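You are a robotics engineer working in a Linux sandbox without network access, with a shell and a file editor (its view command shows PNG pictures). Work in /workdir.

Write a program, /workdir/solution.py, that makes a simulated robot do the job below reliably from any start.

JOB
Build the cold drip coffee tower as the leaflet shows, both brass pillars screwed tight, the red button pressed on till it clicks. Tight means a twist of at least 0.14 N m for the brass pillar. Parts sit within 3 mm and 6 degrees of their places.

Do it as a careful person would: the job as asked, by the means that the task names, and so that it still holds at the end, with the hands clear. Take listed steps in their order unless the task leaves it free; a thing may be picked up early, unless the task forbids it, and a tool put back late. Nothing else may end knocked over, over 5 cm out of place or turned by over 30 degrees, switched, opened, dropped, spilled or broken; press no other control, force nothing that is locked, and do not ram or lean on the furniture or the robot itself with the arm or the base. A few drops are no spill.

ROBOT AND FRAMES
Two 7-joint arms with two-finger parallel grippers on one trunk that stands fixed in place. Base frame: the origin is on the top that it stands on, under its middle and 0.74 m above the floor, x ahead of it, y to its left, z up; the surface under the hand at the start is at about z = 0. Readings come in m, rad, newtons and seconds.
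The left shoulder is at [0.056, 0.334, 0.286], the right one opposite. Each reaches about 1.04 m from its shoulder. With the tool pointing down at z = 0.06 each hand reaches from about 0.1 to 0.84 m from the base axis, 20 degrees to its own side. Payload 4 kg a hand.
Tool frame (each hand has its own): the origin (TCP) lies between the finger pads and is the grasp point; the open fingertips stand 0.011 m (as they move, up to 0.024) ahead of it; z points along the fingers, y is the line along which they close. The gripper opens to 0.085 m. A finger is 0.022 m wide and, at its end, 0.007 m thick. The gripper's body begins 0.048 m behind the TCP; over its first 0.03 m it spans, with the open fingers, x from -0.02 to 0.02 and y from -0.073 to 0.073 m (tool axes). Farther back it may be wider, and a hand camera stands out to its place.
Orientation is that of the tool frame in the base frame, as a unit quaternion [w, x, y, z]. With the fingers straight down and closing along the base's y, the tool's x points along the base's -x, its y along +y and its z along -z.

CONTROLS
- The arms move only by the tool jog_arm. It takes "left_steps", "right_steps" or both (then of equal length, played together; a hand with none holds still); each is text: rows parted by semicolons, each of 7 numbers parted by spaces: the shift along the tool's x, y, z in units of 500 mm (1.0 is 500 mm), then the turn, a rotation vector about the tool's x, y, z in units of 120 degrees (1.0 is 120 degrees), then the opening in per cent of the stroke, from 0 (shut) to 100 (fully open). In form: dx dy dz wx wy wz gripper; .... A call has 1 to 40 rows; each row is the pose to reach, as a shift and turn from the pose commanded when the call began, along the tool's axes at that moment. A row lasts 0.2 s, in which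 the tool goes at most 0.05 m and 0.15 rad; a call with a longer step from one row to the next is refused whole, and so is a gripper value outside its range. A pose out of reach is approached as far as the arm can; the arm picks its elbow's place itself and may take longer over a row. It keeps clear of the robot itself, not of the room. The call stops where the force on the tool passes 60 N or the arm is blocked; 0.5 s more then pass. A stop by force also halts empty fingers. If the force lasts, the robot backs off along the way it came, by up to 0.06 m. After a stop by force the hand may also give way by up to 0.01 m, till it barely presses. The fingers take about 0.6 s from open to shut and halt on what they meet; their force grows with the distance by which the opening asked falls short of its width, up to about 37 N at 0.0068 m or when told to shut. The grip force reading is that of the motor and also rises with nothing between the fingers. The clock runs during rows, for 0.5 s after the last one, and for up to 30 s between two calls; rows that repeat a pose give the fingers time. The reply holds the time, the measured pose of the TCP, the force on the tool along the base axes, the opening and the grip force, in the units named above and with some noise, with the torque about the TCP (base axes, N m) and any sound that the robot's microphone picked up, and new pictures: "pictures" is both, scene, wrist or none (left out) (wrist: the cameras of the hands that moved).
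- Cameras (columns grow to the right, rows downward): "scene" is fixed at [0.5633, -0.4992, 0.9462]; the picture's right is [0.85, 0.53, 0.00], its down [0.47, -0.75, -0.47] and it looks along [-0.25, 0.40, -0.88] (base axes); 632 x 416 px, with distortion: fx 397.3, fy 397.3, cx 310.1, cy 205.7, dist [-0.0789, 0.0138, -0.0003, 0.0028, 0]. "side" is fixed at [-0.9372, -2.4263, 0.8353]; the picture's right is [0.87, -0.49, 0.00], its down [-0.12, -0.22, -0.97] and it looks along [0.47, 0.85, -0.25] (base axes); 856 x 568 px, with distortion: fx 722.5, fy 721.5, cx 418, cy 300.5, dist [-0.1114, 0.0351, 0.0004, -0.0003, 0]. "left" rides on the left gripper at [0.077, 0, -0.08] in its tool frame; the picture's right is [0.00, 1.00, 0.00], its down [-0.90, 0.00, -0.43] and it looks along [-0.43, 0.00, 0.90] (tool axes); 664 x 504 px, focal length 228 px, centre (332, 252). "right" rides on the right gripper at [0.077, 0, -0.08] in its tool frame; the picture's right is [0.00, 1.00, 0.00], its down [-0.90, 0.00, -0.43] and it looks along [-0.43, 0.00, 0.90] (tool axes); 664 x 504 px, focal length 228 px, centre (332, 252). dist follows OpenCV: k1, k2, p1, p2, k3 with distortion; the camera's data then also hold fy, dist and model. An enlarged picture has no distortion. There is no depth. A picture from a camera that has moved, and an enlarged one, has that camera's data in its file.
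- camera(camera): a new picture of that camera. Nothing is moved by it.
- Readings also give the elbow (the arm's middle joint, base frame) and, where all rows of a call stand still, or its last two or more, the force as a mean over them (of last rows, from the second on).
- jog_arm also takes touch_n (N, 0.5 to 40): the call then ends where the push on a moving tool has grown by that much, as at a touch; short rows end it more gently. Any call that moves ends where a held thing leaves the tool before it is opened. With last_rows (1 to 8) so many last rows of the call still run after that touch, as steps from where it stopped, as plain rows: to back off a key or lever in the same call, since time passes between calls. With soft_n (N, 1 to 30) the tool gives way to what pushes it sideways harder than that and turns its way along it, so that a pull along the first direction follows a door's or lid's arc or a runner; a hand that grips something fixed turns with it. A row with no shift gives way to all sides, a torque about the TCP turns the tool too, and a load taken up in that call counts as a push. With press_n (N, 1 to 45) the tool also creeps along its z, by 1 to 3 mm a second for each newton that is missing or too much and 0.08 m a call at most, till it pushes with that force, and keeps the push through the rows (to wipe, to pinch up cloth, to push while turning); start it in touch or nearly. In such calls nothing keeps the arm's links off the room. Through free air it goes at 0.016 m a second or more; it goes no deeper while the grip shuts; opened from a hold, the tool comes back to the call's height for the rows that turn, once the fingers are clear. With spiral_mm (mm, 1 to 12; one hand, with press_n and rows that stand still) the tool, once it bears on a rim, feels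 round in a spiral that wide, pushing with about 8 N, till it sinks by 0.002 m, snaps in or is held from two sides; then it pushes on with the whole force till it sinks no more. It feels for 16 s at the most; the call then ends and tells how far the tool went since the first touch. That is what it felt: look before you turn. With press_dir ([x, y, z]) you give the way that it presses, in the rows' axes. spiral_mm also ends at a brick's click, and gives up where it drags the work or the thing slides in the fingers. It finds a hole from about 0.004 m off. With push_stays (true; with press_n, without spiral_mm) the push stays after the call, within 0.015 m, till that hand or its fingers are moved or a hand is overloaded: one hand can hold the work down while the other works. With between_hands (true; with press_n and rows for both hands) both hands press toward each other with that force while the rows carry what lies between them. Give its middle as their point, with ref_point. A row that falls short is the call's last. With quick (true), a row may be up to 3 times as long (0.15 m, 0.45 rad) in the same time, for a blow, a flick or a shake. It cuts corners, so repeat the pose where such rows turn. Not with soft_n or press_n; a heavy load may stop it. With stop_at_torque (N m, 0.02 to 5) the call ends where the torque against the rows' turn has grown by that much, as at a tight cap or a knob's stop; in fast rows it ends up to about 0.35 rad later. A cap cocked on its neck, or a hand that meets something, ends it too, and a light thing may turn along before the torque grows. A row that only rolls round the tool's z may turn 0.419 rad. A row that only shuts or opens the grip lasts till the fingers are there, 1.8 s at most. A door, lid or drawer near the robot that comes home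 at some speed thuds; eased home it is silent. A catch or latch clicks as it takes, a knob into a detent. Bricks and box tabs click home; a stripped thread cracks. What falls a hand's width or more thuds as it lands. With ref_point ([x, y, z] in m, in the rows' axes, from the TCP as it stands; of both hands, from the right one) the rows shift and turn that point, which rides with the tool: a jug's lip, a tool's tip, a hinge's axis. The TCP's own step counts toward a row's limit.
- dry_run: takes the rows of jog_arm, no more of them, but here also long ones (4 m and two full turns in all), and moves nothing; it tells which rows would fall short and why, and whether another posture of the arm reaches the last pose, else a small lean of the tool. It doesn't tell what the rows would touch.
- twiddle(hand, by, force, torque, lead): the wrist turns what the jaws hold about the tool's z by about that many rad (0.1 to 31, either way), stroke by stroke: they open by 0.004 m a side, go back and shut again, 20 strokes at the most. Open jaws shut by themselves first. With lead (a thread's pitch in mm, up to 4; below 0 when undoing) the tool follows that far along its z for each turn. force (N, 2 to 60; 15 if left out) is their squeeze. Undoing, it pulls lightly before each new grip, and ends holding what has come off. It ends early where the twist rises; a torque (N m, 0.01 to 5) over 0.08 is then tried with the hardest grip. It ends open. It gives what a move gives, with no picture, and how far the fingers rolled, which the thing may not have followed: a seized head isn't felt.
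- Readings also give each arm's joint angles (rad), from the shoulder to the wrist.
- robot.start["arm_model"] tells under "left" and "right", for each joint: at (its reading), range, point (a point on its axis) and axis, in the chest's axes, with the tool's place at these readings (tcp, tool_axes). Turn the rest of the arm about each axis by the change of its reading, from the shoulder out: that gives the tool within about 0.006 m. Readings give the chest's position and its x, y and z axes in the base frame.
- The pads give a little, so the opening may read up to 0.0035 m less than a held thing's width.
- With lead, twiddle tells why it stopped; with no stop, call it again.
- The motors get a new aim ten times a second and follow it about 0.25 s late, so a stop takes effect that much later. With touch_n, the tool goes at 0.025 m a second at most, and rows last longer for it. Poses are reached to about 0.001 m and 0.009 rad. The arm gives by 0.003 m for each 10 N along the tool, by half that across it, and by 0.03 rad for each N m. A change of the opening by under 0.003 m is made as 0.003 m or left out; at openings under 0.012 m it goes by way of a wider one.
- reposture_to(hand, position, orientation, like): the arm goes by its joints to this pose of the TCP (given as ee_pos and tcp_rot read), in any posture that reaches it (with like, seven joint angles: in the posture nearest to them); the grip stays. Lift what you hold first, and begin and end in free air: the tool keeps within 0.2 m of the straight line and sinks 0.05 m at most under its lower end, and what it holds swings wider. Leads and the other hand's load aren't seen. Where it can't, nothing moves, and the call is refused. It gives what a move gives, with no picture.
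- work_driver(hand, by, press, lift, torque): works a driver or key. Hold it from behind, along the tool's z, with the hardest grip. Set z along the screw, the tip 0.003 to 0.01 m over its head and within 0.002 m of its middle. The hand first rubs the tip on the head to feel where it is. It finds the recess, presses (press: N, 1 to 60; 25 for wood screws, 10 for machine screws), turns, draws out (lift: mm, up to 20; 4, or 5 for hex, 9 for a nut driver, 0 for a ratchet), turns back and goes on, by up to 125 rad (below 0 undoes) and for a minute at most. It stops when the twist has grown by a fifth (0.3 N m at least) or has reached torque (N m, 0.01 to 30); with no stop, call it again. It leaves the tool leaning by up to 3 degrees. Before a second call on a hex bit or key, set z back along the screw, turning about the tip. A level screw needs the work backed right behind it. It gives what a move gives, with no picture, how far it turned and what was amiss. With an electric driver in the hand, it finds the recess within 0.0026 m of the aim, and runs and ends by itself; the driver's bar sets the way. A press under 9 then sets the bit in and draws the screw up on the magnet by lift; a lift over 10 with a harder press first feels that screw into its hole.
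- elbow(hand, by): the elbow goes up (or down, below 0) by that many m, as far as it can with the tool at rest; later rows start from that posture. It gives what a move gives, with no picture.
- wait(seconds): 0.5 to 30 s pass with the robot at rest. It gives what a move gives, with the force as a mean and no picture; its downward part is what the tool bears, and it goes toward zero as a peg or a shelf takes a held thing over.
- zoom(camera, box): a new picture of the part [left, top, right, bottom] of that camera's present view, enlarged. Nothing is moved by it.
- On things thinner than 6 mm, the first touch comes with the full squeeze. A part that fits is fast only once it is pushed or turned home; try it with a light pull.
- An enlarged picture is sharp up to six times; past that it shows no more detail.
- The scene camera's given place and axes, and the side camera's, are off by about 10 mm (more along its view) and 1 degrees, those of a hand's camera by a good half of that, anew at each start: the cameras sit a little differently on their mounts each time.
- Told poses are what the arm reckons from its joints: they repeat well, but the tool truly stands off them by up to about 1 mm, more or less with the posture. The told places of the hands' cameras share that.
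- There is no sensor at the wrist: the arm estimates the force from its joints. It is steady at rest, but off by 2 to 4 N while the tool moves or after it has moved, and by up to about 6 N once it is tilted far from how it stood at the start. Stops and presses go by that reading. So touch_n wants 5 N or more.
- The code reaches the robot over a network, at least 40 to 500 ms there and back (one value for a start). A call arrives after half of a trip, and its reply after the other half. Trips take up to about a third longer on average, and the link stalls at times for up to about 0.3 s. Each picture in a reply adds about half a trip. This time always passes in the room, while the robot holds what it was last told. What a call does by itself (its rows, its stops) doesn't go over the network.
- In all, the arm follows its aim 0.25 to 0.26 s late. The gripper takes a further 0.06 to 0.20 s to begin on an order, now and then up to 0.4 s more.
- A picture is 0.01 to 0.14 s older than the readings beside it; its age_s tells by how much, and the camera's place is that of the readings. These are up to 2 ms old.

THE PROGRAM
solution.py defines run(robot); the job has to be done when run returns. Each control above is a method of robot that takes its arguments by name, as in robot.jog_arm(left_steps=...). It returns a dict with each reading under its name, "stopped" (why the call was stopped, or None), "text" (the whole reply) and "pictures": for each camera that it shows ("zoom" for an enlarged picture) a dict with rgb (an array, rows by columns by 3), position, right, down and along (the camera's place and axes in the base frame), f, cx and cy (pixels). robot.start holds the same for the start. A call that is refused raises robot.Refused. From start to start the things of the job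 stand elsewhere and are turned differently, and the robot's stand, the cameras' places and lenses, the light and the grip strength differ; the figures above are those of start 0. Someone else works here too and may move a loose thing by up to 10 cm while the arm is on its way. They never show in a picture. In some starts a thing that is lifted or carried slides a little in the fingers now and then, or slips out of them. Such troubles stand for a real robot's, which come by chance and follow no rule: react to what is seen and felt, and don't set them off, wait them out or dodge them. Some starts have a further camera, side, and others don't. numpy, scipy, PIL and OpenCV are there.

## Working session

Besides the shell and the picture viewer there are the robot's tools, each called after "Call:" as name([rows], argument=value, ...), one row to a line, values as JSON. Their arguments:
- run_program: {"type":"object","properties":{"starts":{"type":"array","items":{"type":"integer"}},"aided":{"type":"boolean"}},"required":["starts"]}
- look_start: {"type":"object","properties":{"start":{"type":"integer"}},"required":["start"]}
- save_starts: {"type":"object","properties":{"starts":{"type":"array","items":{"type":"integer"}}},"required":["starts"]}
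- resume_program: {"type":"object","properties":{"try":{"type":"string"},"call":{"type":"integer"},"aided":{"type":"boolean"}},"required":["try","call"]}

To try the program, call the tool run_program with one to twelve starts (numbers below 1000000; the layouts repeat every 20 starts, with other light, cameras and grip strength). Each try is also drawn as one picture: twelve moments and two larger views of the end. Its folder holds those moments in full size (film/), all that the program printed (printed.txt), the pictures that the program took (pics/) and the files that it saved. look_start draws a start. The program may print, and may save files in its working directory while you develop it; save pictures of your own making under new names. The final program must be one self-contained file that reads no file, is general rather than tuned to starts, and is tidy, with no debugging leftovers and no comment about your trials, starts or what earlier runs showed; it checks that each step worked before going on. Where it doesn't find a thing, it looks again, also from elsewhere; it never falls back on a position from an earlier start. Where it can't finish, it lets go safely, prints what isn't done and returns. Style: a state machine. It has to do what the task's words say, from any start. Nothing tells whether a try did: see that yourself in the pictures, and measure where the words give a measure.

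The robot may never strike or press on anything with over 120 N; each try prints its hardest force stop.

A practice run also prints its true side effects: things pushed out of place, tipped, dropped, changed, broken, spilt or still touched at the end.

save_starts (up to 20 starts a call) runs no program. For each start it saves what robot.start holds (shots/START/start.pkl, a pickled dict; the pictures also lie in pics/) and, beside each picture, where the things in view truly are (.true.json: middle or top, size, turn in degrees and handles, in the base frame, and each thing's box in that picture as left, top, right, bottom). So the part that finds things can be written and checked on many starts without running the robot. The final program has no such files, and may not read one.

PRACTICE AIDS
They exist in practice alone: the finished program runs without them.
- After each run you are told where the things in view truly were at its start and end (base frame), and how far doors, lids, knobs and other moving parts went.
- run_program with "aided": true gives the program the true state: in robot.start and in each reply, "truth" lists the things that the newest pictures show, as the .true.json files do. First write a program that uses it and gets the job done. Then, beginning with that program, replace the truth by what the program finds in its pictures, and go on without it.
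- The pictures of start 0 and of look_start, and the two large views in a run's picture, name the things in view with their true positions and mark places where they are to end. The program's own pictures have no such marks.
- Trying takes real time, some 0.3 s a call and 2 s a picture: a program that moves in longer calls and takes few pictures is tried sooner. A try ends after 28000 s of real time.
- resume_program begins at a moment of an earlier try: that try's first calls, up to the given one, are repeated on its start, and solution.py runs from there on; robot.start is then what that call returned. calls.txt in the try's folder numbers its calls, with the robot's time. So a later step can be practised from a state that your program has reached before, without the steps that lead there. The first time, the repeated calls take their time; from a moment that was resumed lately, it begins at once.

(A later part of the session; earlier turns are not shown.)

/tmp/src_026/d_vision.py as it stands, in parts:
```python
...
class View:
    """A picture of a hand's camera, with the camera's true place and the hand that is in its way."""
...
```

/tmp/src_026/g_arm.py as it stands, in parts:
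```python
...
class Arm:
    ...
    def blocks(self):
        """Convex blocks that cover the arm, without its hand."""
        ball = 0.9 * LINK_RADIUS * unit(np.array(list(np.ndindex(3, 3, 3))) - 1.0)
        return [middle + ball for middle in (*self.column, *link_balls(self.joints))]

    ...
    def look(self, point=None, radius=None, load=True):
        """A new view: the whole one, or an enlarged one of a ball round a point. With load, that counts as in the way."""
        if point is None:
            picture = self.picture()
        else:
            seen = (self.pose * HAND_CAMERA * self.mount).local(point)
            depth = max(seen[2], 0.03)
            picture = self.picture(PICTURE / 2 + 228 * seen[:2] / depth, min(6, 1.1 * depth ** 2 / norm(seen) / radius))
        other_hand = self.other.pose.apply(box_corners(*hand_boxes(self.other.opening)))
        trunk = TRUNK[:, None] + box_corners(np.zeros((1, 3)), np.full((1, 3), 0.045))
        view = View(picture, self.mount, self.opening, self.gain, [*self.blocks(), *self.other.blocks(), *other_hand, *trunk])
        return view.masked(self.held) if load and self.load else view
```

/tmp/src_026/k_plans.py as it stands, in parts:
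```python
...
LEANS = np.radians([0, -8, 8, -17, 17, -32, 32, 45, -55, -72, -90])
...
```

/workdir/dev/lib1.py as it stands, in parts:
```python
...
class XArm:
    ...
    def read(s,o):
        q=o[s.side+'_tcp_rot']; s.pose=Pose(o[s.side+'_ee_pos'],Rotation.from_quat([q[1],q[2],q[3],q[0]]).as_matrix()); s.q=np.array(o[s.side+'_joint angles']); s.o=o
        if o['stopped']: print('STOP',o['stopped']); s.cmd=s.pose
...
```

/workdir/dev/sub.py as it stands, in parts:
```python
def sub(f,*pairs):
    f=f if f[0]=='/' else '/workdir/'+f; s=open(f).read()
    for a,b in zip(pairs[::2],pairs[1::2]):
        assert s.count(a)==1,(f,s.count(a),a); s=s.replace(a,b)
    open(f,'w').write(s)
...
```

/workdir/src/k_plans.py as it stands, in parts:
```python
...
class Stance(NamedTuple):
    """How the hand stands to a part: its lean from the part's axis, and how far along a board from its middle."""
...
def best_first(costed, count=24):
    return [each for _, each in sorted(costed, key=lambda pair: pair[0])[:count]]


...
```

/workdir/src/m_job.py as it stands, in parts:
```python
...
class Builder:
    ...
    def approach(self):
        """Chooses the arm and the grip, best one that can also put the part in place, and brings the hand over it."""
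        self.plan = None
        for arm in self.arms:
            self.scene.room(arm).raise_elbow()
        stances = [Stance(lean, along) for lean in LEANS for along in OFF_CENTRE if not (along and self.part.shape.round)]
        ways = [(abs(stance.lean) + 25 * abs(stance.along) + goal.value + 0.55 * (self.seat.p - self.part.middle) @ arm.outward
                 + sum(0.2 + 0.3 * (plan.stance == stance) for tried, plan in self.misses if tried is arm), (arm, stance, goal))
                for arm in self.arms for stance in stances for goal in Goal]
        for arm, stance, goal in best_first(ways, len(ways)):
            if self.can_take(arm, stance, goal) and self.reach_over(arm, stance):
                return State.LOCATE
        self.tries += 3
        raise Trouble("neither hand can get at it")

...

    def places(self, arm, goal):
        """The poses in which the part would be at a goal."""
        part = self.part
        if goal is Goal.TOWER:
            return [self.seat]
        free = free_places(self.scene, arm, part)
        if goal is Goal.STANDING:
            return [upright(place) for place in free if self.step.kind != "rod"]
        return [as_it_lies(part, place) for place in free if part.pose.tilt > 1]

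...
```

```bash
cd /workdir; cat src/l_lookout.py; cat dev/tail_log.py; cat dev/mock_all.py; cat dev/mock.py
```

```text
# ------------------------------------------------------------------- looking

SURVEY_POSES = {"right": ((0.40, -0.08, -20), (0.47, -0.33, -45), (0.27, -0.42, -110), (0.20, -0.13, -70)),
                "left": ((0.38, 0.14, 15), (0.47, 0.33, 45), (0.19, 0.18, 70))}
SURVEY_CHANGES = (0, 0, 0), (0.05, 0.06, 35), (-0.03, -0.05, -30)
PARKING = (0.45, 0.36), (0.36, 0.42), (0.45, 0.22), (0.17, 0.62)
MOVED_AT_MOST = 0.13
ALL_ROUND = 0, 45, -45, 90, -90, 135, -135, 180


def camera_at(place, yaw, lean):
    """The pose of the tool that has its camera at a place."""
    axes = tool_axes(yaw, lean)
    return Pose(place - axes @ HAND_CAMERA.p, axes)


class Lookout:
    """Takes the pictures, and keeps the scene true to them."""

    def __init__(self, arms, scene):
        self.arms, self.scene = arms, scene
        self.changes = itertools.cycle(SURVEY_CHANGES)

    # ................................................... placing the cameras

    def bring(self, arm, goal, gap=TRAVEL_GAP):
        """Brings an empty hand to a pose, if there is a free way."""
        room = self.scene.room(arm)
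        if norm(goal.p - arm.aim.p) > 0.04 or norm(goal.R - arm.aim.R).sum() > 0.3:
            found = room.gap(goal, FULL_OPENING) > gap and room.reaches(goal) and room.route([(goal, FULL_OPENING, ())])
            if not found:
                return False
            arm.travel(found[1], FULL_OPENING)
        room.raise_elbow()
        return True

    def park(self, arm, spot=None):
        """Puts an idle hand high up on its own side, if need be as far as can be from a spot."""
        places = [x * EX + y * arm.outward + 0.42 * UP for x, y in PARKING]
        if spot is not None:
            places.sort(key=lambda place: -norm((np.linspace(arm.chain.shoulder, place, 6)[2:] - spot)[:, :2]).min())
        return any(self.bring(arm, camera_at(place, arm.outward[1] * yaw, 0)) for place in places for yaw in (0.8, -0.8))

    def watch(self, arm, spot):
        """Puts an idle hand aside, where its camera sees a spot of the tower."""
        posts = self.scene.tower["base"].pose.yaw
        bearings = arm.outward[1] * np.radians([90, 75, 105, 60])
        return any(self.bring(arm, camera_at(spot * [1, 1, 0] + 0.33 * heading(bearing) + UP * max(0.23, spot[2] + 0.1),
                                             bearing + np.pi, np.radians(22)), 0.025)
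                   for bearing in sorted(bearings, key=lambda bearing: abs(np.sin(bearing - posts)) < 0.35))

    def overview(self):
        """Views of the whole table from above, each time from other places."""
        views, change = [], np.array(next(self.changes))
        for arm in self.arms:
            if self.scene.things():
                self.park(arm.other)
            for x, y, yaw in SURVEY_POSES[arm.side] + change * [1, arm.outward[1], arm.outward[1]]:
                place = np.array([x, y, 0.4])
                if self.bring(arm, camera_at(place, np.radians(yaw), np.radians(-8)), 0):
                    views += [arm.look(), arm.look(place * [1, 1, 0], 0.2)]
        return views

    def look_closer(self, thing):
        """An enlarged view of a thing from above, by a free hand."""
        for arm in self.free_arms(thing.middle):
            seen = (arm.pose * HAND_CAMERA).local(thing.middle)
            in_view = seen[2] < 0.3 and abs(seen[0]) < 0.6 * seen[2] and -0.9 * seen[2] < seen[1] < 0.1 * seen[2]
            if in_view or self.hover(arm, thing.middle, ALL_ROUND):
                return [arm.look(thing.middle, thing.shape.size + 0.015)]
        return []

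    def look_round(self, spot):
        """Views of the table round a spot, from two places above it."""
        for arm in self.free_arms(spot):
            views = [arm.look(*zoom) for turns in (ALL_ROUND, (135, -135, 90, -90)) if self.hover(arm, spot, turns)
                     for zoom in ((), (spot, 0.12))]
            if views:
                return views
        return [arm.look() for arm in self.arms]

    def free_arms(self, spot):
        return sorted((arm for arm in self.arms if not arm.load), key=lambda arm: norm(arm.chain.shoulder - spot))

    def hover(self, arm, spot, turns):
        """Puts an empty hand's camera over a spot, after the first of the turns (degrees) that leaves it room."""
        yaw = Pose(R=arm.pose.R @ POINTING_DOWN).yaw
        return any(self.bring(arm, camera_at(spot + UP * height - 0.05 * heading(way), way, 0))
                   for height in (0.26, 0.34) for way in yaw + np.radians(turns))

    # ............................................................ loose parts

    def survey(self):
        """Finds what stands on the table and isn't known yet. Returns the kinds that are still missing."""
        scene, views, missing = self.scene, self.overview(), list(SEARCH_ORDER)
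        if not scene.things():
            scene.low, scene.high = table_bounds(views)
        for thing in scene.things():
            missing.remove(thing.kind)
        for kind in tuple(missing):
            thing = self.seek(kind, views, scene.low, scene.high, scene.things())
            if thing:
                scene.add(thing)
                missing.remove(kind)
        return missing

    def seek(self, kind, views, low, high, others, fallen=False, level=None):
        """Finds a thing between two corners of the table; where the views leave doubt, it looks closer."""
        for _ in range(3):
            thing, sure = Search(kind, views, others, fallen, level).best(low, high)
            if sure >= (0.6 if fallen else SURE):
                return thing
            if sure < 0.15 or kind in ("leaflet", "mat"):
                return None
            closer = self.look_closer(thing)
            if closer:
                thing, sure = Search(kind, closer + views * fallen, others, fallen, level).near(thing)
            if sure >= 0.3 and (closer or not fallen):
                return thing
            others = [*others, thing]
        return None

    def recheck(self, arm, part):
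        """Looks whether a part and its neighbours are in their places. Tells whether one of them has moved."""
        scene, whole, changed = self.scene, arm.look(), False
        seen, sure = self.refind(part, [arm.look(part.middle, part.shape.size + 0.015)])
        missing = [part] if sure < LIKELY else []
        if not missing:
            changed = norm(seen.middle - part.middle) > 0.008 or angle_between(seen.pose.axis, part.pose.axis) > 0.1
            scene.relocate(part, seen.pose)
        missing += [thing for thing in (*scene.loose, scene.platform) if thing is not part
                    and norm(thing.middle - part.middle) < 0.22 and is_gone(thing, whole, scene.things(thing))]
        for thing in missing:
            if thing is scene.platform:
                changed |= self.track_tower(arm)
                continue
            seen = self.seek(thing.kind, [whole], *scene.around(thing.middle, MOVED_AT_MOST), scene.things(thing),
                             fallen=thing is part)
            if seen:
                changed |= thing is part or norm(seen.middle - thing.middle) > 0.008
                scene.relocate(thing, seen.pose)
            elif thing is part:
                scene.loose.remove(part)
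                scene.lost_at = part.middle
                raise Trouble("it is no longer where it was")
        return changed

    def refit(self, part, views):
        """A loose part, fitted at its known place, and its evidence."""
        others = self.scene.things(part)
        leeway = leeway_of([0.002, 0.002, 0.0007], 0.02 * (part.pose.tilt > 0.01), 0.02 * (not part.shape.round))
        seen = fit(part, views, leeway, others)
        return seen, evidence(seen, views, others)

    def refind(self, part, views):
        """The same, at that place or near it; unless it shows plainly, it may also have fallen over."""
        found, level = self.refit(part, views), self.scene.off_support(part) and part.bottom
        for fallen in (False, True):
            if not fallen or found[1] < PLAIN:
                found = likeliest([found, Search(part.kind, views, self.scene.things(part), fallen, level).near(part)])
        return found

    def measure_part(self, arm, part):
        """Measures a loose part from just before the fingers. Tells whether it is there."""
        seen, sure = self.refit(part, [arm.look(part.middle, part.shape.size + 0.005)])
        if sure >= LIKELY:
            part.pose = seen.pose
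        return sure >= LIKELY

    def find_anew(self, kind, former):
        """Looks for a lost part: in its former place, round the place where it was lost, on the tower's boards,
        then all over the table."""
        scene, place = self.scene, self.scene.lost_at
        scene.lost_at = None
        if place is not None:
            views = self.look_round(place * [1, 1, 0])
            thing, sure = self.refit(former, nearest_views(views, former, 2))
            if sure >= SURE:
                return thing
            areas = [(*scene.around(place, 0.2), None)]
            areas += [(*scene.around(board.middle, 0.08), board.pose.p[2] + 2 * board.shape.bodies[0].half[2])
                      for board in scene.boards if norm((board.middle - place)[:2]) < 0.15]
            for low, high, level in areas:
                thing = self.seek(kind, views, low, high, scene.things(), fallen=True, level=level)
                if thing:
                    return thing
        views = self.overview()
        if kind == "rod" and not any(thing.kind == "socket" for thing in scene.fixed):
            kind = "stand"
        return self.seek(kind, views, scene.low, scene.high, scene.things(), fallen=True)

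    # .............................................................. the tower

    def track_tower(self, arm):
        """Brings the tower's known place up to date. Tells whether it has moved much."""
        scene, platform = self.scene, self.scene.platform
        others = scene.things(platform)
        for each, enough in ((arm, 0.15), (arm.other, SURE)):
            views = [each.look(platform.middle, 0.1)]
            seen = fit(platform, views, leeway_of([0.003, 0.003, 0.001], 0, 0.04), others)
            if evidence(seen, views, others) > enough:
                scene.move_tower(platform, seen.pose)
                return False
        search = Search(platform.kind, [each.look() for each in self.arms], [*scene.fixed, *scene.loose],
                        level=platform.pose.p[2])
        seen, sure = search.best(*scene.around(platform.middle, MOVED_AT_MOST))
        if sure < LIKELY:
            raise Trouble("the tower is not to be seen")
        scene.move_tower(platform, seen.pose.turned(UP * np.pi * (seen.pose.R[:, 0] @ platform.pose.R[:, 0] < 0)))
        return True

    def measure_mate(self, arm, mate):
        """Where the mate's spot is, from close by."""
        thing = self.scene.tower[mate.step]
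        point, radius = mate.focus
        views, spread = [arm.look(thing.pose.apply(point), radius + 0.005)], 0.003 if thing.kind == "rod" else 0.001
        seen = fit(thing, views, leeway_of([spread, spread, 0.0007]), self.scene.things(thing), mate.focus)
        return seen.pose.apply(point)

    def side_view(self, arm, thing):
        """The other hand's view of a thing over the tower, shifted to agree with this hand's measure of the tower."""
        platform = self.scene.platform
        view = arm.other.look((thing.middle + platform.middle) / 2, norm(thing.middle - platform.middle) / 2 + 0.06)
        seen = fit(platform, [view.masked(thing)], leeway_of(0.002), self.scene.things(platform))
        return view.shifted(platform.pose.p - seen.pose.p)

    def measure_load(self, arm, from_side=False):
        """Sees whether the part has slid in the fingers; with the other hand's view, also just how it sits there."""
        held = arm.held
        views = [arm.look(held.middle - 0.008 * UP, held.shape.size + 0.016, load=False)]
        views += [self.side_view(arm, held)] if from_side else []
        seen = fit_load(held, views, self.scene.things(), arm.slid)
        arm.load, arm.slid = held.at(arm.pose.inverse() * seen.pose), arm.slid + (held.middle - seen.middle)[2]

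    def inspect(self, arm, part, widely):
        """The part as both hands see it at its place on the tower, or widely round that, and how surely."""
        views, others = [arm.look(part.middle, part.shape.size + 0.012), self.side_view(arm, part)], self.scene.things()
        spin = 0.02 * (not part.shape.round)
        found = [fit(part, views, leeway_of([0.0015, 0.0015, 0.003], 0.04, spin), others)]
        found += [fit(part.at(part.pose.lifted(up)), views, leeway_of(0.004, 0.12, 3 * spin), others)
                  for up in (0.003, 0.01, 0.02) if widely]
        return likeliest((seen, evidence(seen, views, others)) for seen in found)


def fit_load(held, views, others, slid):
    """A held part as the views show it, the holding hand's first. It is known to have slid so far already."""
    grip, closing = GRIPS[held.kind], unit(views[0].tool.R[:, 1] * [1, 1, 0])
    axes = np.column_stack([np.cross(closing, UP), closing, UP])
    lever = held.middle - held.pose.apply(UP * (slid + (grip.tips + 4) * MM))
    guesses = [(0, 0.7, 2.2), (0, 2, 2.2), (-0.007, 2, 2.2)] if views[1:] else [(0, 0.4, 0.6)]
    if held.kind != "rod":
        guesses += [(slide - slid, 0.7, 2.2) for slide in np.arange(0.004, grip.span, 0.007)]
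    elif slide := slide_of_cap(held, views[0], closing, np.arange(-0.003, grip.span, 0.0002) - slid):
        guesses = [(slide, 0.7, 2.2)]
    found = []
    for slide, aside, down in guesses:
        leeway = leeway_of(np.array([aside, 0.4, down]) * MM, [0.006, 0.06 if slide or slid > 0.003 else 0.02],
                           0.005 * (not held.shape.round), axes, lever)
        seen = fit(held.at(held.pose.lifted(-slide)), views, leeway, others)
        found.append((seen if slide or views[1:] else held, evidence(seen, views, others) - 0.06 * bool(found)))
    return likeliest(found)[0]


def slide_of_cap(rod, view, closing, slides):
    """Which of the slides, if any, the rod has made: only the little disc on its top tells that."""
    angles = 2 * np.pi * spread(24, 1)
    rim = rod.pose.apply(swept(rod.shape.bodies[0].outline[-2], angles))
    normals = image_normals(view, rim, swept((1, 0), angles + np.pi / 2) @ rod.pose.R.T)[1]
    plain = np.max([edge_response(view.edge_tensor(1), view.project(rim + aside - UP * slides[:, None, None]), normals)
                    .mean(axis=1) for aside in np.linspace(-closing, closing, 13) * 1.2 * MM], axis=0)
    return slides[np.argmax(plain)] * (plain.max() > max(0.3, 0.07 + plain[np.abs(slides) < 0.004].max(initial=0)))


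def is_gone(thing, view, others):
    """Whether the view shows the thing's place plainly, without the thing."""
    skin = thing.pose.apply(thing.shape.skin(thing.pose.local(view.camera.p)))
    if len(skin) == 0 or in_sight(view, skin, others).mean() < 0.8:
        return False
    return evidence(fit(thing, [view], leeway_of([0.002, 0.002, 0.001]), others), [view], others) < 0.15
# ======== dev only ========
import pickle, time, traceback, resource
np.set_printoptions(precision=2,suppress=True,linewidth=200)
cv2.setNumThreads(1)
_LOG=open('log.txt','w',buffering=1)
def log(*a): print(*a,file=_LOG)
def _mm(p): return np.round(np.array(p)*1000,1)
def _t(t): return f'{t.kind}{_mm(t.pose.p)} lean{np.round(np.degrees(t.pose.axis[:2]),1)}'+('' if t.shape.round else f' yaw {np.degrees(t.pose.yaw):.1f}')
_KEYS=('head pan','time:','chest ','left_','right_','left joints','right joints')
class Rec:
    def __init__(s,r): s.r=r; s.start=r.start; s.Refused=r.Refused; s.calls=[]; s.n=globals().get('CALL0',0); s.g={}; s.t=0; s.save('start',{},r.start)
    def save(s,n,k,o): s.calls.append((s.n,n,k,{**o,'pictures':{c:{a:b for a,b in p.items() if a!='rgb'} for c,p in o.get('pictures',{}).items()}}))
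    def __getattr__(s,n):
        def f(**k):
            s.n+=1
            try: o=getattr(s.r,n)(**k)
            except s.Refused as e: log(f'  #{s.n} {n} REFUSED {e}'); s.calls.append((s.n,n,k,str(e))); raise
            s.save(n,k,o); s.t=o.get('time',s.t)
            side=k.get('hand') or ('left' if 'left_steps' in k else 'right')
            extra=' | '.join(l for l in o['text'].split('\n') if l and not l.startswith(_KEYS)) if n not in('zoom','camera') else ''
            extra=extra.replace('the force on the tool changed by as much as was asked; the commanded pose now lies on the row\'s line, as far along as the tool got','TOUCH')
            opts={a:b for a,b in k.items() if not a.endswith('_steps')}
            if n not in('zoom','camera'):
                gf=o[side+'_gripper_force']
                if s.g.get(side,0)>8 and gf<0.7*s.g[side] and any(a.load for a in _B[0].arms): extra+=f' GRIPDIP {s.g[side]}->{gf}'
                s.g[side]=gf
            if n not in('zoom','camera') and (extra or opts or o['stopped']):
                log(f'  #{s.n} t{s.t} {n} {opts} p{_mm(o[side+"_ee_pos"])} F{o[side+"_wrist_force"]} w{o[side+"_grip_width"]*1000:.1f} g{o[side+"_gripper_force"]} {extra}')
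            return o
        return f
def _ov(v,things,others,focus=None):
    im=(255*np.clip(v.rgb*v.gain/255,0,1)**.7).astype(np.uint8)[:,:,::-1].copy()
    for t in things:
        p,_,w=seen_edges(v,t,[o for o in others if o.shape is not t.shape or norm(o.pose.p-t.pose.p)>.012],focus)
        for (a,b),ww in zip(v.project(t.pose.apply(p))-.5,w): cv2.circle(im,(int(a*16),int(b*16)),20,(0,255,0) if ww>.9 else (255,255,0) if ww>.4 else (255,0,255),-1,cv2.LINE_AA,4)
    return im
_FITS=[]; _PIC=[0]; _pic=Arm.picture
def _picture(s,*a,**k):
    p=_pic(s,*a,**k); _PIC[0]+=1; return p
Arm.picture=_picture; _look=Arm.look
def _lookf(s,*a,**k):
    v=_look(s,*a,**k); v.serial=_PIC[0]-1; v.gain=s.gain; return v
Arm.look=_lookf
def _keep(who,thing,out,views,leeway,others,focus):
    T=lambda t:(t.kind,t.pose.p,t.pose.R)
    _FITS.append(dict(n=_B[0].robot.n,who=who,thing=T(thing),out=T(out),leeway=leeway,others=[T(t) for t in others],focus=focus,views=[(v.serial,v.camera.p,v.camera.R,v.gain,cv2.imencode('.png',np.uint16(np.minimum(v.free,6)*1e4))[1].tobytes()) for v in views]))
_LF=[]; _fit=fit; _B=[]; _DEPTH=[0]
def fit(thing,views,leeway,others=(),focus=None):
    out=_fit(thing,views,leeway,others,focus); import sys; who=sys._getframe(1).f_code.co_name
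    if who=='refit': who=sys._getframe(2).f_code.co_name
    if who=='fit_load': who='measure_load'
    if who not in('near','is_gone'):
        b=_B[0]; d=out.pose.p-thing.pose.p; e=[round(float(evidence(out,[v],others,focus)),2) for v in views]
        if who!='measure_load' or not _LF: _keep(who,thing,out,views,leeway,others,focus)
        if who=='measure_load': _LF.append((out,e,views,others)); return out
        log(f'  fit#{b.robot.n} {who} {_t(out)} d{_mm(d)} tool-d{_mm(d@b.arm.pose.R)} ev{e}')
        cv2.imwrite(f'f{b.robot.n:03d}_{who}_{thing.kind}{len(_DEPTH)}.jpg',np.hstack([_ov(v,[out],others,focus) for v in views]),[1,80]); _DEPTH.append(0)
    return out
def _wrap(cls,name,show):
    g=getattr(cls,name)
    def f(s,*a,**k):
        t0=time.time(); o=g(s,*a,**k); m=show(s,o,a)
        if m: log(m,f'[{time.time()-t0:.0f}s]')
        return o
    setattr(cls,name,f)
_wrap(Search,'best',lambda s,o,a:f'  search {s.kind} {o[1]:.2f} '+(_t(o[0]) if o[0] else ''))
_ml=Lookout.measure_load
def ml(s,arm,**k):
    h=arm.held; _LF.clear(); o=_ml(s,arm,**k); n=arm.held; d=n.pose.p-h.pose.p; N=_B[0].robot.n
    log(f'  load#{N} {_t(n)} tool-d{_mm(d@arm.pose.R)} '+' '.join(f'{(t.pose.p-h.pose.p)[2]*1000:.1f}:{e}' for t,e,_,_ in _LF)+(' SLID' if norm(d)>.003 else ''))
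    cv2.imwrite(f'f{N:03d}_load_{n.kind}.jpg',np.hstack([_ov(v,[n],_LF[0][3]) for v in _LF[0][2]]),[1,80]); return o
Lookout.measure_load=ml
_gone=is_gone
def is_gone(t,v,o):
    r=_gone(t,v,o)
    if r: log('  GONE',_t(t))
    return r
_near=Search.near
def near(s,*a,**k):
    import sys; o=_near(s,*a,**k)
    if sys._getframe(1).f_code.co_name not in('best','<listcomp>','<genexpr>'): log(f'  near {o[1]:.2f} {_t(o[0])}')
    return o
Search.near=near
def _snap(b):
    T=lambda t:(t.kind,t.pose.p.tolist(),t.pose.R.tolist()); s=b.scene
    return dict(fixed=[T(t) for t in s.fixed],loose=[T(t) for t in s.loose],tower={k:T(t) for k,t in s.tower.items()},low=s.low.tolist(),high=s.high.tolist(),
                arms=[(a.mount.p.tolist(),a.mount.R.tolist(),np.array(a.gain).tolist(),a.asked,a.aim.p.tolist(),a.aim.R.tolist()) for a in b.arms],call=b.robot.n,arm_model={h:{k:np.array(v).tolist() for k,v in m.items()} for h,m in b.robot.start['arm_model'].items()})
_SNAPS={}
def _state(name):
    g=getattr(Builder,name)
    def f(b):
        if name=='choose' and b.scene.tower:
            _SNAPS[b.robot.n]=_snap(b); pickle.dump(_SNAPS,open('snaps.pkl','wb'))
            if len(b.scene.tower)-1>=globals().get('STOP_AFTER',99): return State.DONE
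        if name=='calibrate' and 'SNAP' in globals():
            T=lambda k,p,R:Thing(k,Pose(p,R)); s=b.scene; s.fixed=[T(*t) for t in SNAP['fixed']]; s.loose=[T(*t) for t in SNAP['loose']]; s.tower={k:T(*t) for k,t in SNAP['tower'].items()}; s.low,s.high=np.array(SNAP['low']),np.array(SNAP['high'])
            for t in s.loose: s.rest(t)
            for a,m in zip(b.arms,SNAP['arms']): a.mount=Pose(m[0],m[1]); a.gain=np.array(m[2]); a.asked=m[3]; a.aim=Pose(m[4],m[5]) if len(m)==6 else a.aim
            return State.CHOOSE
        if name not in('choose',): log(f'{"== " if name=="approach" else ""}{name} {b.step.name if b.step else ""} {b.arm.side} #{b.robot.n} t{b.robot.t} real{time.time()-_T0:.0f} cpu{time.process_time():.0f} mb{resource.getrusage(0).ru_maxrss//1000}')
        try: o=g(b)
        except Exception as e: log('  !!',type(e).__name__,e); raise
        if name in('insert','screw','click') and b.arm.load: log('  RESULT',b.step.name,'off',_mm(b.arm.held.pose.p-b.seat.p))
        if name=='approach': log('  plan',b.arm.side,'yaw',round(np.degrees(Pose(R=b.arm.pose.R@POINTING_DOWN).yaw)),'open',round(b.plan.opening*1000),'q',b.arm.posture)
        if name=='pick': log('  grip',round(b.arm.opening*1000,1))
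        if name=='carry': log('  yaw',round(np.degrees(Pose(R=b.arm.pose.R@POINTING_DOWN).yaw)),'q',b.arm.posture,'grip',round(b.arm.opening*1000,1))
        return o
    setattr(Builder,name,f)
for _s in State:
    if _s is not State.DONE: _state(_s.name.lower())
_T0=time.time()
def run(robot):
    r=Rec(robot)
    if 'SNAP' in globals() and 'arm_model' not in r.start: r.start={**r.start,'arm_model':SNAP['arm_model']}
    b=Builder(r); _B.append(b)
    try: b.run()
    except Exception: log(traceback.format_exc()); print(traceback.format_exc()[-600:])
    finally: pickle.dump(r.calls,open('calls.pkl','wb')); pickle.dump(_FITS,open('fits.pkl','wb'))
"""mock_all.py [runs..]: plans every layout"""
import sys; _A=sys.argv[1:]
exec(open('/workdir/dev/mock.py').read())
RUNS=_A or ['013_start0']+[r.split('/')[-1] for r in sorted(glob.glob('/workdir/runs/02[01]_start*'))]+[f'019_start{i}' for i in(2,5,9,16)]
import io,contextlib,multiprocessing as mp
def one(r):
    f=io.StringIO(); t0=time.process_time()
    with contextlib.redirect_stdout(f):
        b=mocked(r,0); b.run()
    L=f.getvalue().split('\n'); odd=[l.strip() for l in L if l and not(l.startswith('  ') and 'lean 0 -> ' in l and ('LOCATE' in l or 'ALIGN' in l))]
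    return f'{r} rows {b.robot.rows} cpu {time.process_time()-t0:.0f}: '+' | '.join(odd).replace('approach ','a:').replace('carry ','c:').replace(' -> LOCATE','').replace(' -> ALIGN','').replace(' yaw ',' y').replace(' lean ',' L').replace(' left',' l').replace(' right',' r').replace('The tower is built.','OK')
with mp.Pool(2) as p:
    for o in p.imap(one,RUNS): print(o,flush=True)
"""kinematic mock: planning only"""
exec(open('/workdir/dev/common.py').read())
def _q(R): x,y,z,w=Rotation.from_matrix(R).as_quat(); return [w,x,y,z]
class Mock:
    class Refused(Exception): pass
    def __init__(s,start):
        s.start=start; chest=Pose(start['chest position'],np.transpose(start['chest axes']))
        s.ch={h:Chain(start['arm_model'][h],chest) for h in('left','right')}; s.q={h:np.array(start[h+'_joint angles']) for h in s.ch}; s.w={h:start[h+'_grip_width'] for h in s.ch}
        s.P={h:Pose(start[h+'_ee_pos'],Rotation.from_quat(np.roll(start[h+'_tcp_rot'],-1)).as_matrix()) for h in s.ch}; s.rows=0; s.b=None
    def reply(s,text='',stopped=None):
        o=dict(text=text,stopped=stopped)
        for h in s.ch: o.update({h+'_ee_pos':s.P[h].p,h+'_tcp_rot':_q(s.P[h].R),h+'_joint angles':s.q[h],h+'_grip_width':s.w[h],h+'_wrist_force':[0,0,0]})
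        return o
    def jog_arm(s,**k):
        h='left' if 'left_steps' in k else 'right'; R=np.array([r.split() for r in k[h+'_steps'].split(';')],float); s.rows+=len(R)
        assert len(R)<=40; d=np.diff(np.vstack([np.zeros(7),R]),axis=0); assert norm(d[:,:3]).max()*.5<=.0501,'long row'
        P=[s.P[h]*Pose(r[:3]*.5,turn(r[3:6]*np.radians(120))) for r in R]
        assert max(norm(turn_vector(a.R.T@b.R)) for a,b in zip([s.P[h]]+P,P))<=.1501,'long turn'
        Q=s.ch[h].follow(s.q[h],P)
        if Q is None or s.ch[h].margin(Q).min()<0: print('   MOCK: cannot follow',h,None if Q is None else Q[np.argmin(s.ch[h].margin(Q))]); return s.reply(stopped='mock')
        s.q[h],s.P[h]=Q[-1],P[-1]; w=R[-1,6]/100*FULL_OPENING; b=s.b
        s.w[h]=max(w,b.held_width(h))
        return {**s.reply(),'heard':'snap'}
    def twiddle(s,hand,**k): s.w[hand]=.028; return s.reply('twist torque',stopped='the twist at the wrist rose to the torque asked for')
    def elbow(s,hand,by):
        Q=s.ch[hand].rising(s.q[hand]); z=s.ch[hand].forward(Q)[0][:,3,2]; s.q[hand]=Q[np.argmin(abs(z-z[0]-by))]; s.elbows=getattr(s,'elbows',0)+1; return s.reply()
def load_scene(b,S):
    T=lambda k,p,R:Thing(k,Pose(p,R)); s=b.scene; s.fixed=[T(*t) for t in S['fixed']]; s.loose=[T(*t) for t in S['loose']]; s.tower={k:T(*t) for k,t in S['tower'].items()}; s.low,s.high=np.array(S['low']),np.array(S['high']); [s.rest(t) for t in s.loose]
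def mocked(run,n=None,call=None):
    S=list(pickle.load(open(f'/workdir/runs/{run}/snaps.pkl','rb')).values()); S=[s for s in S if s["call"]==call][0] if call else S[0] if n is None else [s for s in S if len(s['tower'])-1==n][0]
    C=[c[3] for c in pickle.load(open(f'/workdir/runs/{run}/calls.pkl','rb')) if c[0]<=S['call'] and isinstance(c[3],dict) and 'left_tcp_rot' in c[3]]
    m=Mock({**C[-1],'arm_model':S['arm_model']}); b=Builder(m); m.b=b; load_scene(b,S)
    b.calibrate=lambda:State.CHOOSE
    b.held_width=lambda h: b.plan.width if hasattr(b.plan,'width') and b.arm.side==h else GRIPS[b.step.kind].width*MM if b.step and b.arm.side==h and b.plan else 0
    return b
Arm.look=lambda *a,**k:None
Arm.lower=lambda s,height,step=.002,touch=7:bool(s.go(s.aim.lifted(height+(.004 if step==.002 else 0)-s.aim.p[2])))
fit=lambda t,*a,**k:t
evidence=lambda *a,**k:1
Lookout.recheck=lambda *a:False
Lookout.track_tower=lambda *a:False
Lookout.measure_load=lambda *a,**k:None
Lookout.measure_mate=lambda s,arm,m:s.scene.tower[m.step].pose.apply(m.focus[0])
Lookout.inspect=lambda s,arm,p,w:(p,1)
Lookout.measure_part=lambda *a:True

def _logged(name):
    g=getattr(Builder,name)
    def f(b):
        t0=time.process_time(); o=g(b); dt=time.process_time()-t0
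        if name in('approach','carry','set_down','recover','search') and globals().get('VERBOSE',1):
            print(f'  {name} {b.step.name} {b.arm.side} yaw {np.degrees(Pose(R=shortest_turn(b.arm.pose.axis,-UP)@b.arm.pose.R@POINTING_DOWN).yaw):.0f} lean {np.degrees(np.pi-b.arm.pose.tilt):.0f} -> {o.name} [{dt:.1f}s]')
        return o
    setattr(Builder,name,f)
for _s in State:
    if _s is not State.DONE: _logged(_s.name.lower())
```

```bash
cd /workdir; cat dev/sub.py; python3 - <<'E'
exec(open('dev/sub.py').read())
E
python3 - <<'E'
import re
p='src/g_arm.py'; s=open(p).read()
s=s.replace("""        view = View(picture, self.mount, self.opening, self.gain, [*self.blocks(), *self.other.blocks(), *other_hand, *trunk])
""","""        in_the_way = [*self.blocks(), *self.other.blocks(), *other_hand, *trunk]
        view = View(picture, self.mount, self.opening, self.gain, in_the_way)
""")
open(p,'w').write(s)
p='src/m_job.py'; s=open(p).read()
old=s[s.index("        stances = [Stance(lean, along)"):s.index("        for arm, stance, goal in best_first(ways")]
new='''        stances = [Stance(lean, along) for lean in LEANS for along in ((0,) if self.part.shape.round else OFF_CENTRE)]
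        ways = [(self.effort(*way), way) for way in itertools.product(self.arms, stances, Goal)]
'''
s=s.replace(old,new)
s=s.replace('''    def places(self, arm, goal):
''','''    def effort(self, arm, stance, goal):
        """What speaks against a way of taking the part: an odd stance, a lesser goal, the far arm, earlier misses."""
        missed = sum(0.2 + 0.3 * (plan.stance == stance) for tried, plan in self.misses if tried is arm)
        inward = (self.seat.p - self.part.middle) @ arm.outward
        return abs(stance.lean) + 25 * abs(stance.along) + goal.value + 0.55 * inward + missed

    def places(self, arm, goal):
''')
open(p,'w').write(s)
E
awk 'length>125{print FILENAME":"FNR": "length}' src/*; cat dev/build.py; cat dev/common.py | head -30; time OMP_NUM_THREADS=1 python3 dev/mock_all.py
```

```text
def sub(f,*pairs):
    f=f if f[0]=='/' else '/workdir/'+f; s=open(f).read()
    for a,b in zip(pairs[::2],pairs[1::2]):
        assert s.count(a)==1,(f,s.count(a),a); s=s.replace(a,b)
    open(f,'w').write(s)
def between(f,a,b,new):
    f=f if f[0]=='/' else '/workdir/'+f; s=open(f).read(); i=s.index(a); j=s.index(b,i) if b else len(s); open(f,'w').write(s[:i]+new+s[j:])
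"""build.py [tail.py]: concatenates src (+ a dev tail) into solution.py"""
import sys,glob
s=''.join(open(f).read() for f in sorted(glob.glob('/workdir/src/*.py')))
for t in sys.argv[1:]: s+='\n\n'+open(t).read()
open('/workdir/solution.py','w').write(s)
compile(s,'solution.py','exec'); print(len(s.splitlines()),'lines')
import sys,glob,json,pickle,os,time
for _f in sorted(glob.glob('/workdir/src/*.py')): exec(compile(open(_f).read(),_f,'exec'))
np.set_printoptions(precision=3,suppress=True,linewidth=170)
def pic(f):
    j=json.load(open(f[:-3]+'json')); j['rgb']=cv2.imread(f)[:,:,::-1]
    if isinstance(j['right'],dict): j['arms']=dict(right=j['right'],left=j['left']); j['right']=np.cross(j['down'],j['along'])
    return j
def mstr(m): return np.r_[m.p*1000,np.degrees(turn_vector(m.R))]
_M={}
def mount_of(d,side):
    if (d,side) not in _M: _M[d,side]=calibrate([View(pic(f'{d}/pics/000_{side}.png')),View(pic(f'{d}/cal_{side}.png'))])[0]
    return _M[d,side]
def truth(s):
    return list({(t['name'],tuple(t['centre'])):t for f in glob.glob(f'/workdir/shots/{s%20}/pics/*.true.json') for t in json.load(open(f))['things']}.values())
def overlay(v,things,others=(),gam=.7,k=1):
    im=(255*np.clip(v.rgb/255,0,1)**gam).astype(np.uint8)[:,:,::-1].copy()
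    if k!=1: im=cv2.resize(im,None,fx=k,fy=k,interpolation=cv2.INTER_CUBIC)
    for t in things:
        p,_,w=seen_edges(v,t,[o for o in others if o is not t])
        for (a,b),ww in zip(v.project(t.pose.apply(p))*k-.5,w):
            cv2.circle(im,(int(a*16),int(b*16)),14,(0,255,0) if ww>.9 else (255,255,0) if ww>.4 else (255,0,255),-1,cv2.LINE_AA,4)
    return im
def sheet(ims,cols,out='/workdir/dev/t.png'):
    ims=list(ims)
    while len(ims)%cols: ims.append(ims[0]*0)
    cv2.imwrite(out,np.vstack([np.hstack(ims[i:i+cols]) for i in range(0,len(ims),cols)]))
def pstr(p): return f'{p.p*1000} tilt {np.degrees(p.axis[:2])} yaw {np.degrees(p.yaw):.2f}'
KIND={'drip tower base':'base','cork coaster':'coaster','glass carafe':'carafe','carafe collar':'collar','walnut deck':'deck','pillar finial':'finial','amber coffee chamber':'chamber','stem filter':'filter','drip spreader':'spreader','drip valve seat':'seat','valve rod':'rod','blue water tank':'tank','tank lid':'lid','brass pillar':'pillar'}
def true_things(s):
    out=[]
013_start0 rows 1217 cpu 38: OK
020_start41 rows 1371 cpu 35: a:coaster l y-40 L8 [1.4s] | c:coaster l y80 L8 [0.6s] | a:tank r y120 L32 [3.8s] | c:tank r y-30 L32 [2.5s] | a:lid r y-160 L32 [3.0s] | c:lid r y-168 L45 [0.5s] | OK
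020_start43 rows 1217 cpu 28: a:carafe l y98 L16 [2.0s] | a:tank r y-148 L14 [2.0s] | OK
020_start44 rows 1227 cpu 30: a:carafe r y-40 L8 [1.9s] | c:carafe r y-20 L8 [0.5s] | a:lower deck l y90 L8 [0.3s] | c:lower deck l y20 L8 [0.2s] | a:chamber r y70 L55 [4.9s] | c:chamber r y-70 L55 [0.3s] | a:first finial l y-90 L8 [0.8s] | c:first finial l y-140 L8 [0.4s] | a:tank r y120 L8 [0.9s] | c:tank r y140 L8 [0.4s] | OK
020_start46 rows 1129 cpu 25: a:coaster l y20 L8 [1.0s] | c:coaster l y20 L8 [0.5s] | a:chamber r y90 L8 [1.0s] | c:chamber r y-170 L8 [0.5s] | a:second finial l y-20 L8 [1.4s] | c:second finial l y-120 L8 [0.5s] | a:tank r y60 L8 [0.7s] | c:tank r y150 L8 [0.3s] | a:lid r y78 L12 [1.0s] | OK
020_start47 rows 1138 cpu 34: a:spreader r y93 L14 [1.0s] | a:first finial l y-10 L8 [9.5s] | c:first finial l y50 L8 [0.6s] | a:tank r y30 L17 [0.7s] | c:tank r y-30 L17 [0.3s] | OK
020_start48 rows 1199 cpu 29: a:coaster l y40 L8 [1.0s] | c:coaster l y40 L8 [0.5s] | a:chamber r y50 L8 [0.9s] | c:chamber r y-140 L8 [0.5s] | a:tank l y160 L8 [4.6s] | c:tank l y-150 L8 [0.4s] | OK
020_start50 rows 1203 cpu 46: a:lower deck l y-83 L17 [0.3s] | c:lower deck l y155 L17 [0.2s] | a:second finial l y-110 L8 [6.7s] | c:second finial l y-160 L8 [0.4s] | a:seat r y70 L8 [0.9s] | c:seat r y150 L8 [0.5s] | OK
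020_start51 rows 1193 cpu 40: a:first finial l y-50 L17 [8.2s] | c:first finial l y-140 L17 [0.4s] | OK
021_start52 rows 1294 cpu 42: c:first finial r y-20 L0 -> SET_DOWN [1.3s] | first finial, set_down: the hand finds no way to put it down | recover first finial r y-20 L0 -> CARRY [0.0s] | a:tank r y40 L8 [0.9s] | c:tank r y149 L8 [0.4s] | a:button r y-90 L8 [1.1s] | c:button r y-60 L8 [0.4s] | OK
021_start53 rows 1246 cpu 32: a:carafe r y170 L8 [1.4s] | c:carafe r y-120 L8 [0.4s] | a:collar r y-170 L16 [2.5s] | c:collar r y-90 L8 [0.4s] | MOCK: cannot follow l None | second pillar, align: the l arm stopped: mock | recover second pillar l y170 L0 -> CARRY [0.0s] | a:spreader r y30 L8 [0.8s] | c:spreader r y-50 L8 [0.5s] | a:tank r y-161 L22 [3.1s] | c:tank r y-40 L32 [0.6s] | OK
021_start54 rows 1174 cpu 29: a:tank r y60 L8 [0.6s] | c:tank r y-30 L8 [0.3s] | OK
021_start55 rows 1093 cpu 27: a:second finial l y130 L32 [2.7s] | c:second finial l y70 L32 [0.4s] | OK
021_start57 rows 1254 cpu 26: a:coaster l y60 L8 [1.0s] | c:coaster l y80 L8 [0.5s] | a:second finial l y-10 L8 [1.0s] | c:second finial l y-120 L8 [0.5s] | a:seat r y20 L32 [1.6s] | c:seat r y-160 L32 [0.6s] | OK
021_start58 rows 1195 cpu 29: a:carafe l y60 L8 [6.3s] | c:carafe l y90 L8 [0.5s] | OK
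021_start59 rows 1167 cpu 26: a:coaster l y40 L8 [0.9s] | c:coaster l y40 L8 [0.5s] | a:lid r y156 L14 [1.0s] | OK
019_start2 rows 1757 cpu 30: a:lower deck r y-89 L17 [1.5s] | c:lower deck r y-179 L17 [0.3s] | a:first finial l y30 L8 [1.3s] | c:first finial l y-0 L8 [0.4s] | a:second finial l y40 L32 [2.8s] | c:second finial l y30 L32 [0.4s] | a:seat r y40 L8 [0.9s] | c:seat r y140 L8 [0.5s] | a:tank l y120 L8 [2.5s] | c:tank l y170 L8 [0.4s] | a:lid r y61 L11 [1.0s] | OK
019_start5 rows 1214 cpu 35: a:carafe r y148 L15 [1.7s] | a:chamber r y40 L17 [5.6s] | c:chamber r y40 L17 -> SET_DOWN [0.8s] | set_down chamber r y110 L17 -> CHOOSE [0.3s] | a:seat r y-0 L8 [1.7s] | c:seat r y-10 L8 [0.4s] | OK
019_start9 rows 1081 cpu 30: a:seat r y140 L8 [0.8s] | c:seat r y170 L8 [0.4s] | a:lid r y-179 L13 [1.0s] | OK
019_start16 rows 1215 cpu 34: a:carafe r y20 L8 [1.7s] | c:carafe r y-50 L8 [0.5s] | a:chamber l y110 L8 [6.4s] | c:chamber l y130 L8 [0.5s] | OK
real	5m39.766s
user	10m42.428s
sys	0m3.455s
```

```bash
cd /workdir; python3 dev/build.py dev/tail_log.py; rm -rf /tmp/src_027; cp -r src /tmp/src_027; df -h /workdir /tmp | cat; du -sh runs
```

```text
2407 lines
Filesystem      Size  Used Avail Use% Mounted on
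/dev/vda        252G  6.2G   75G   8% /
/dev/vda        252G  6.2G   75G   8% /
4.4G	runs
```

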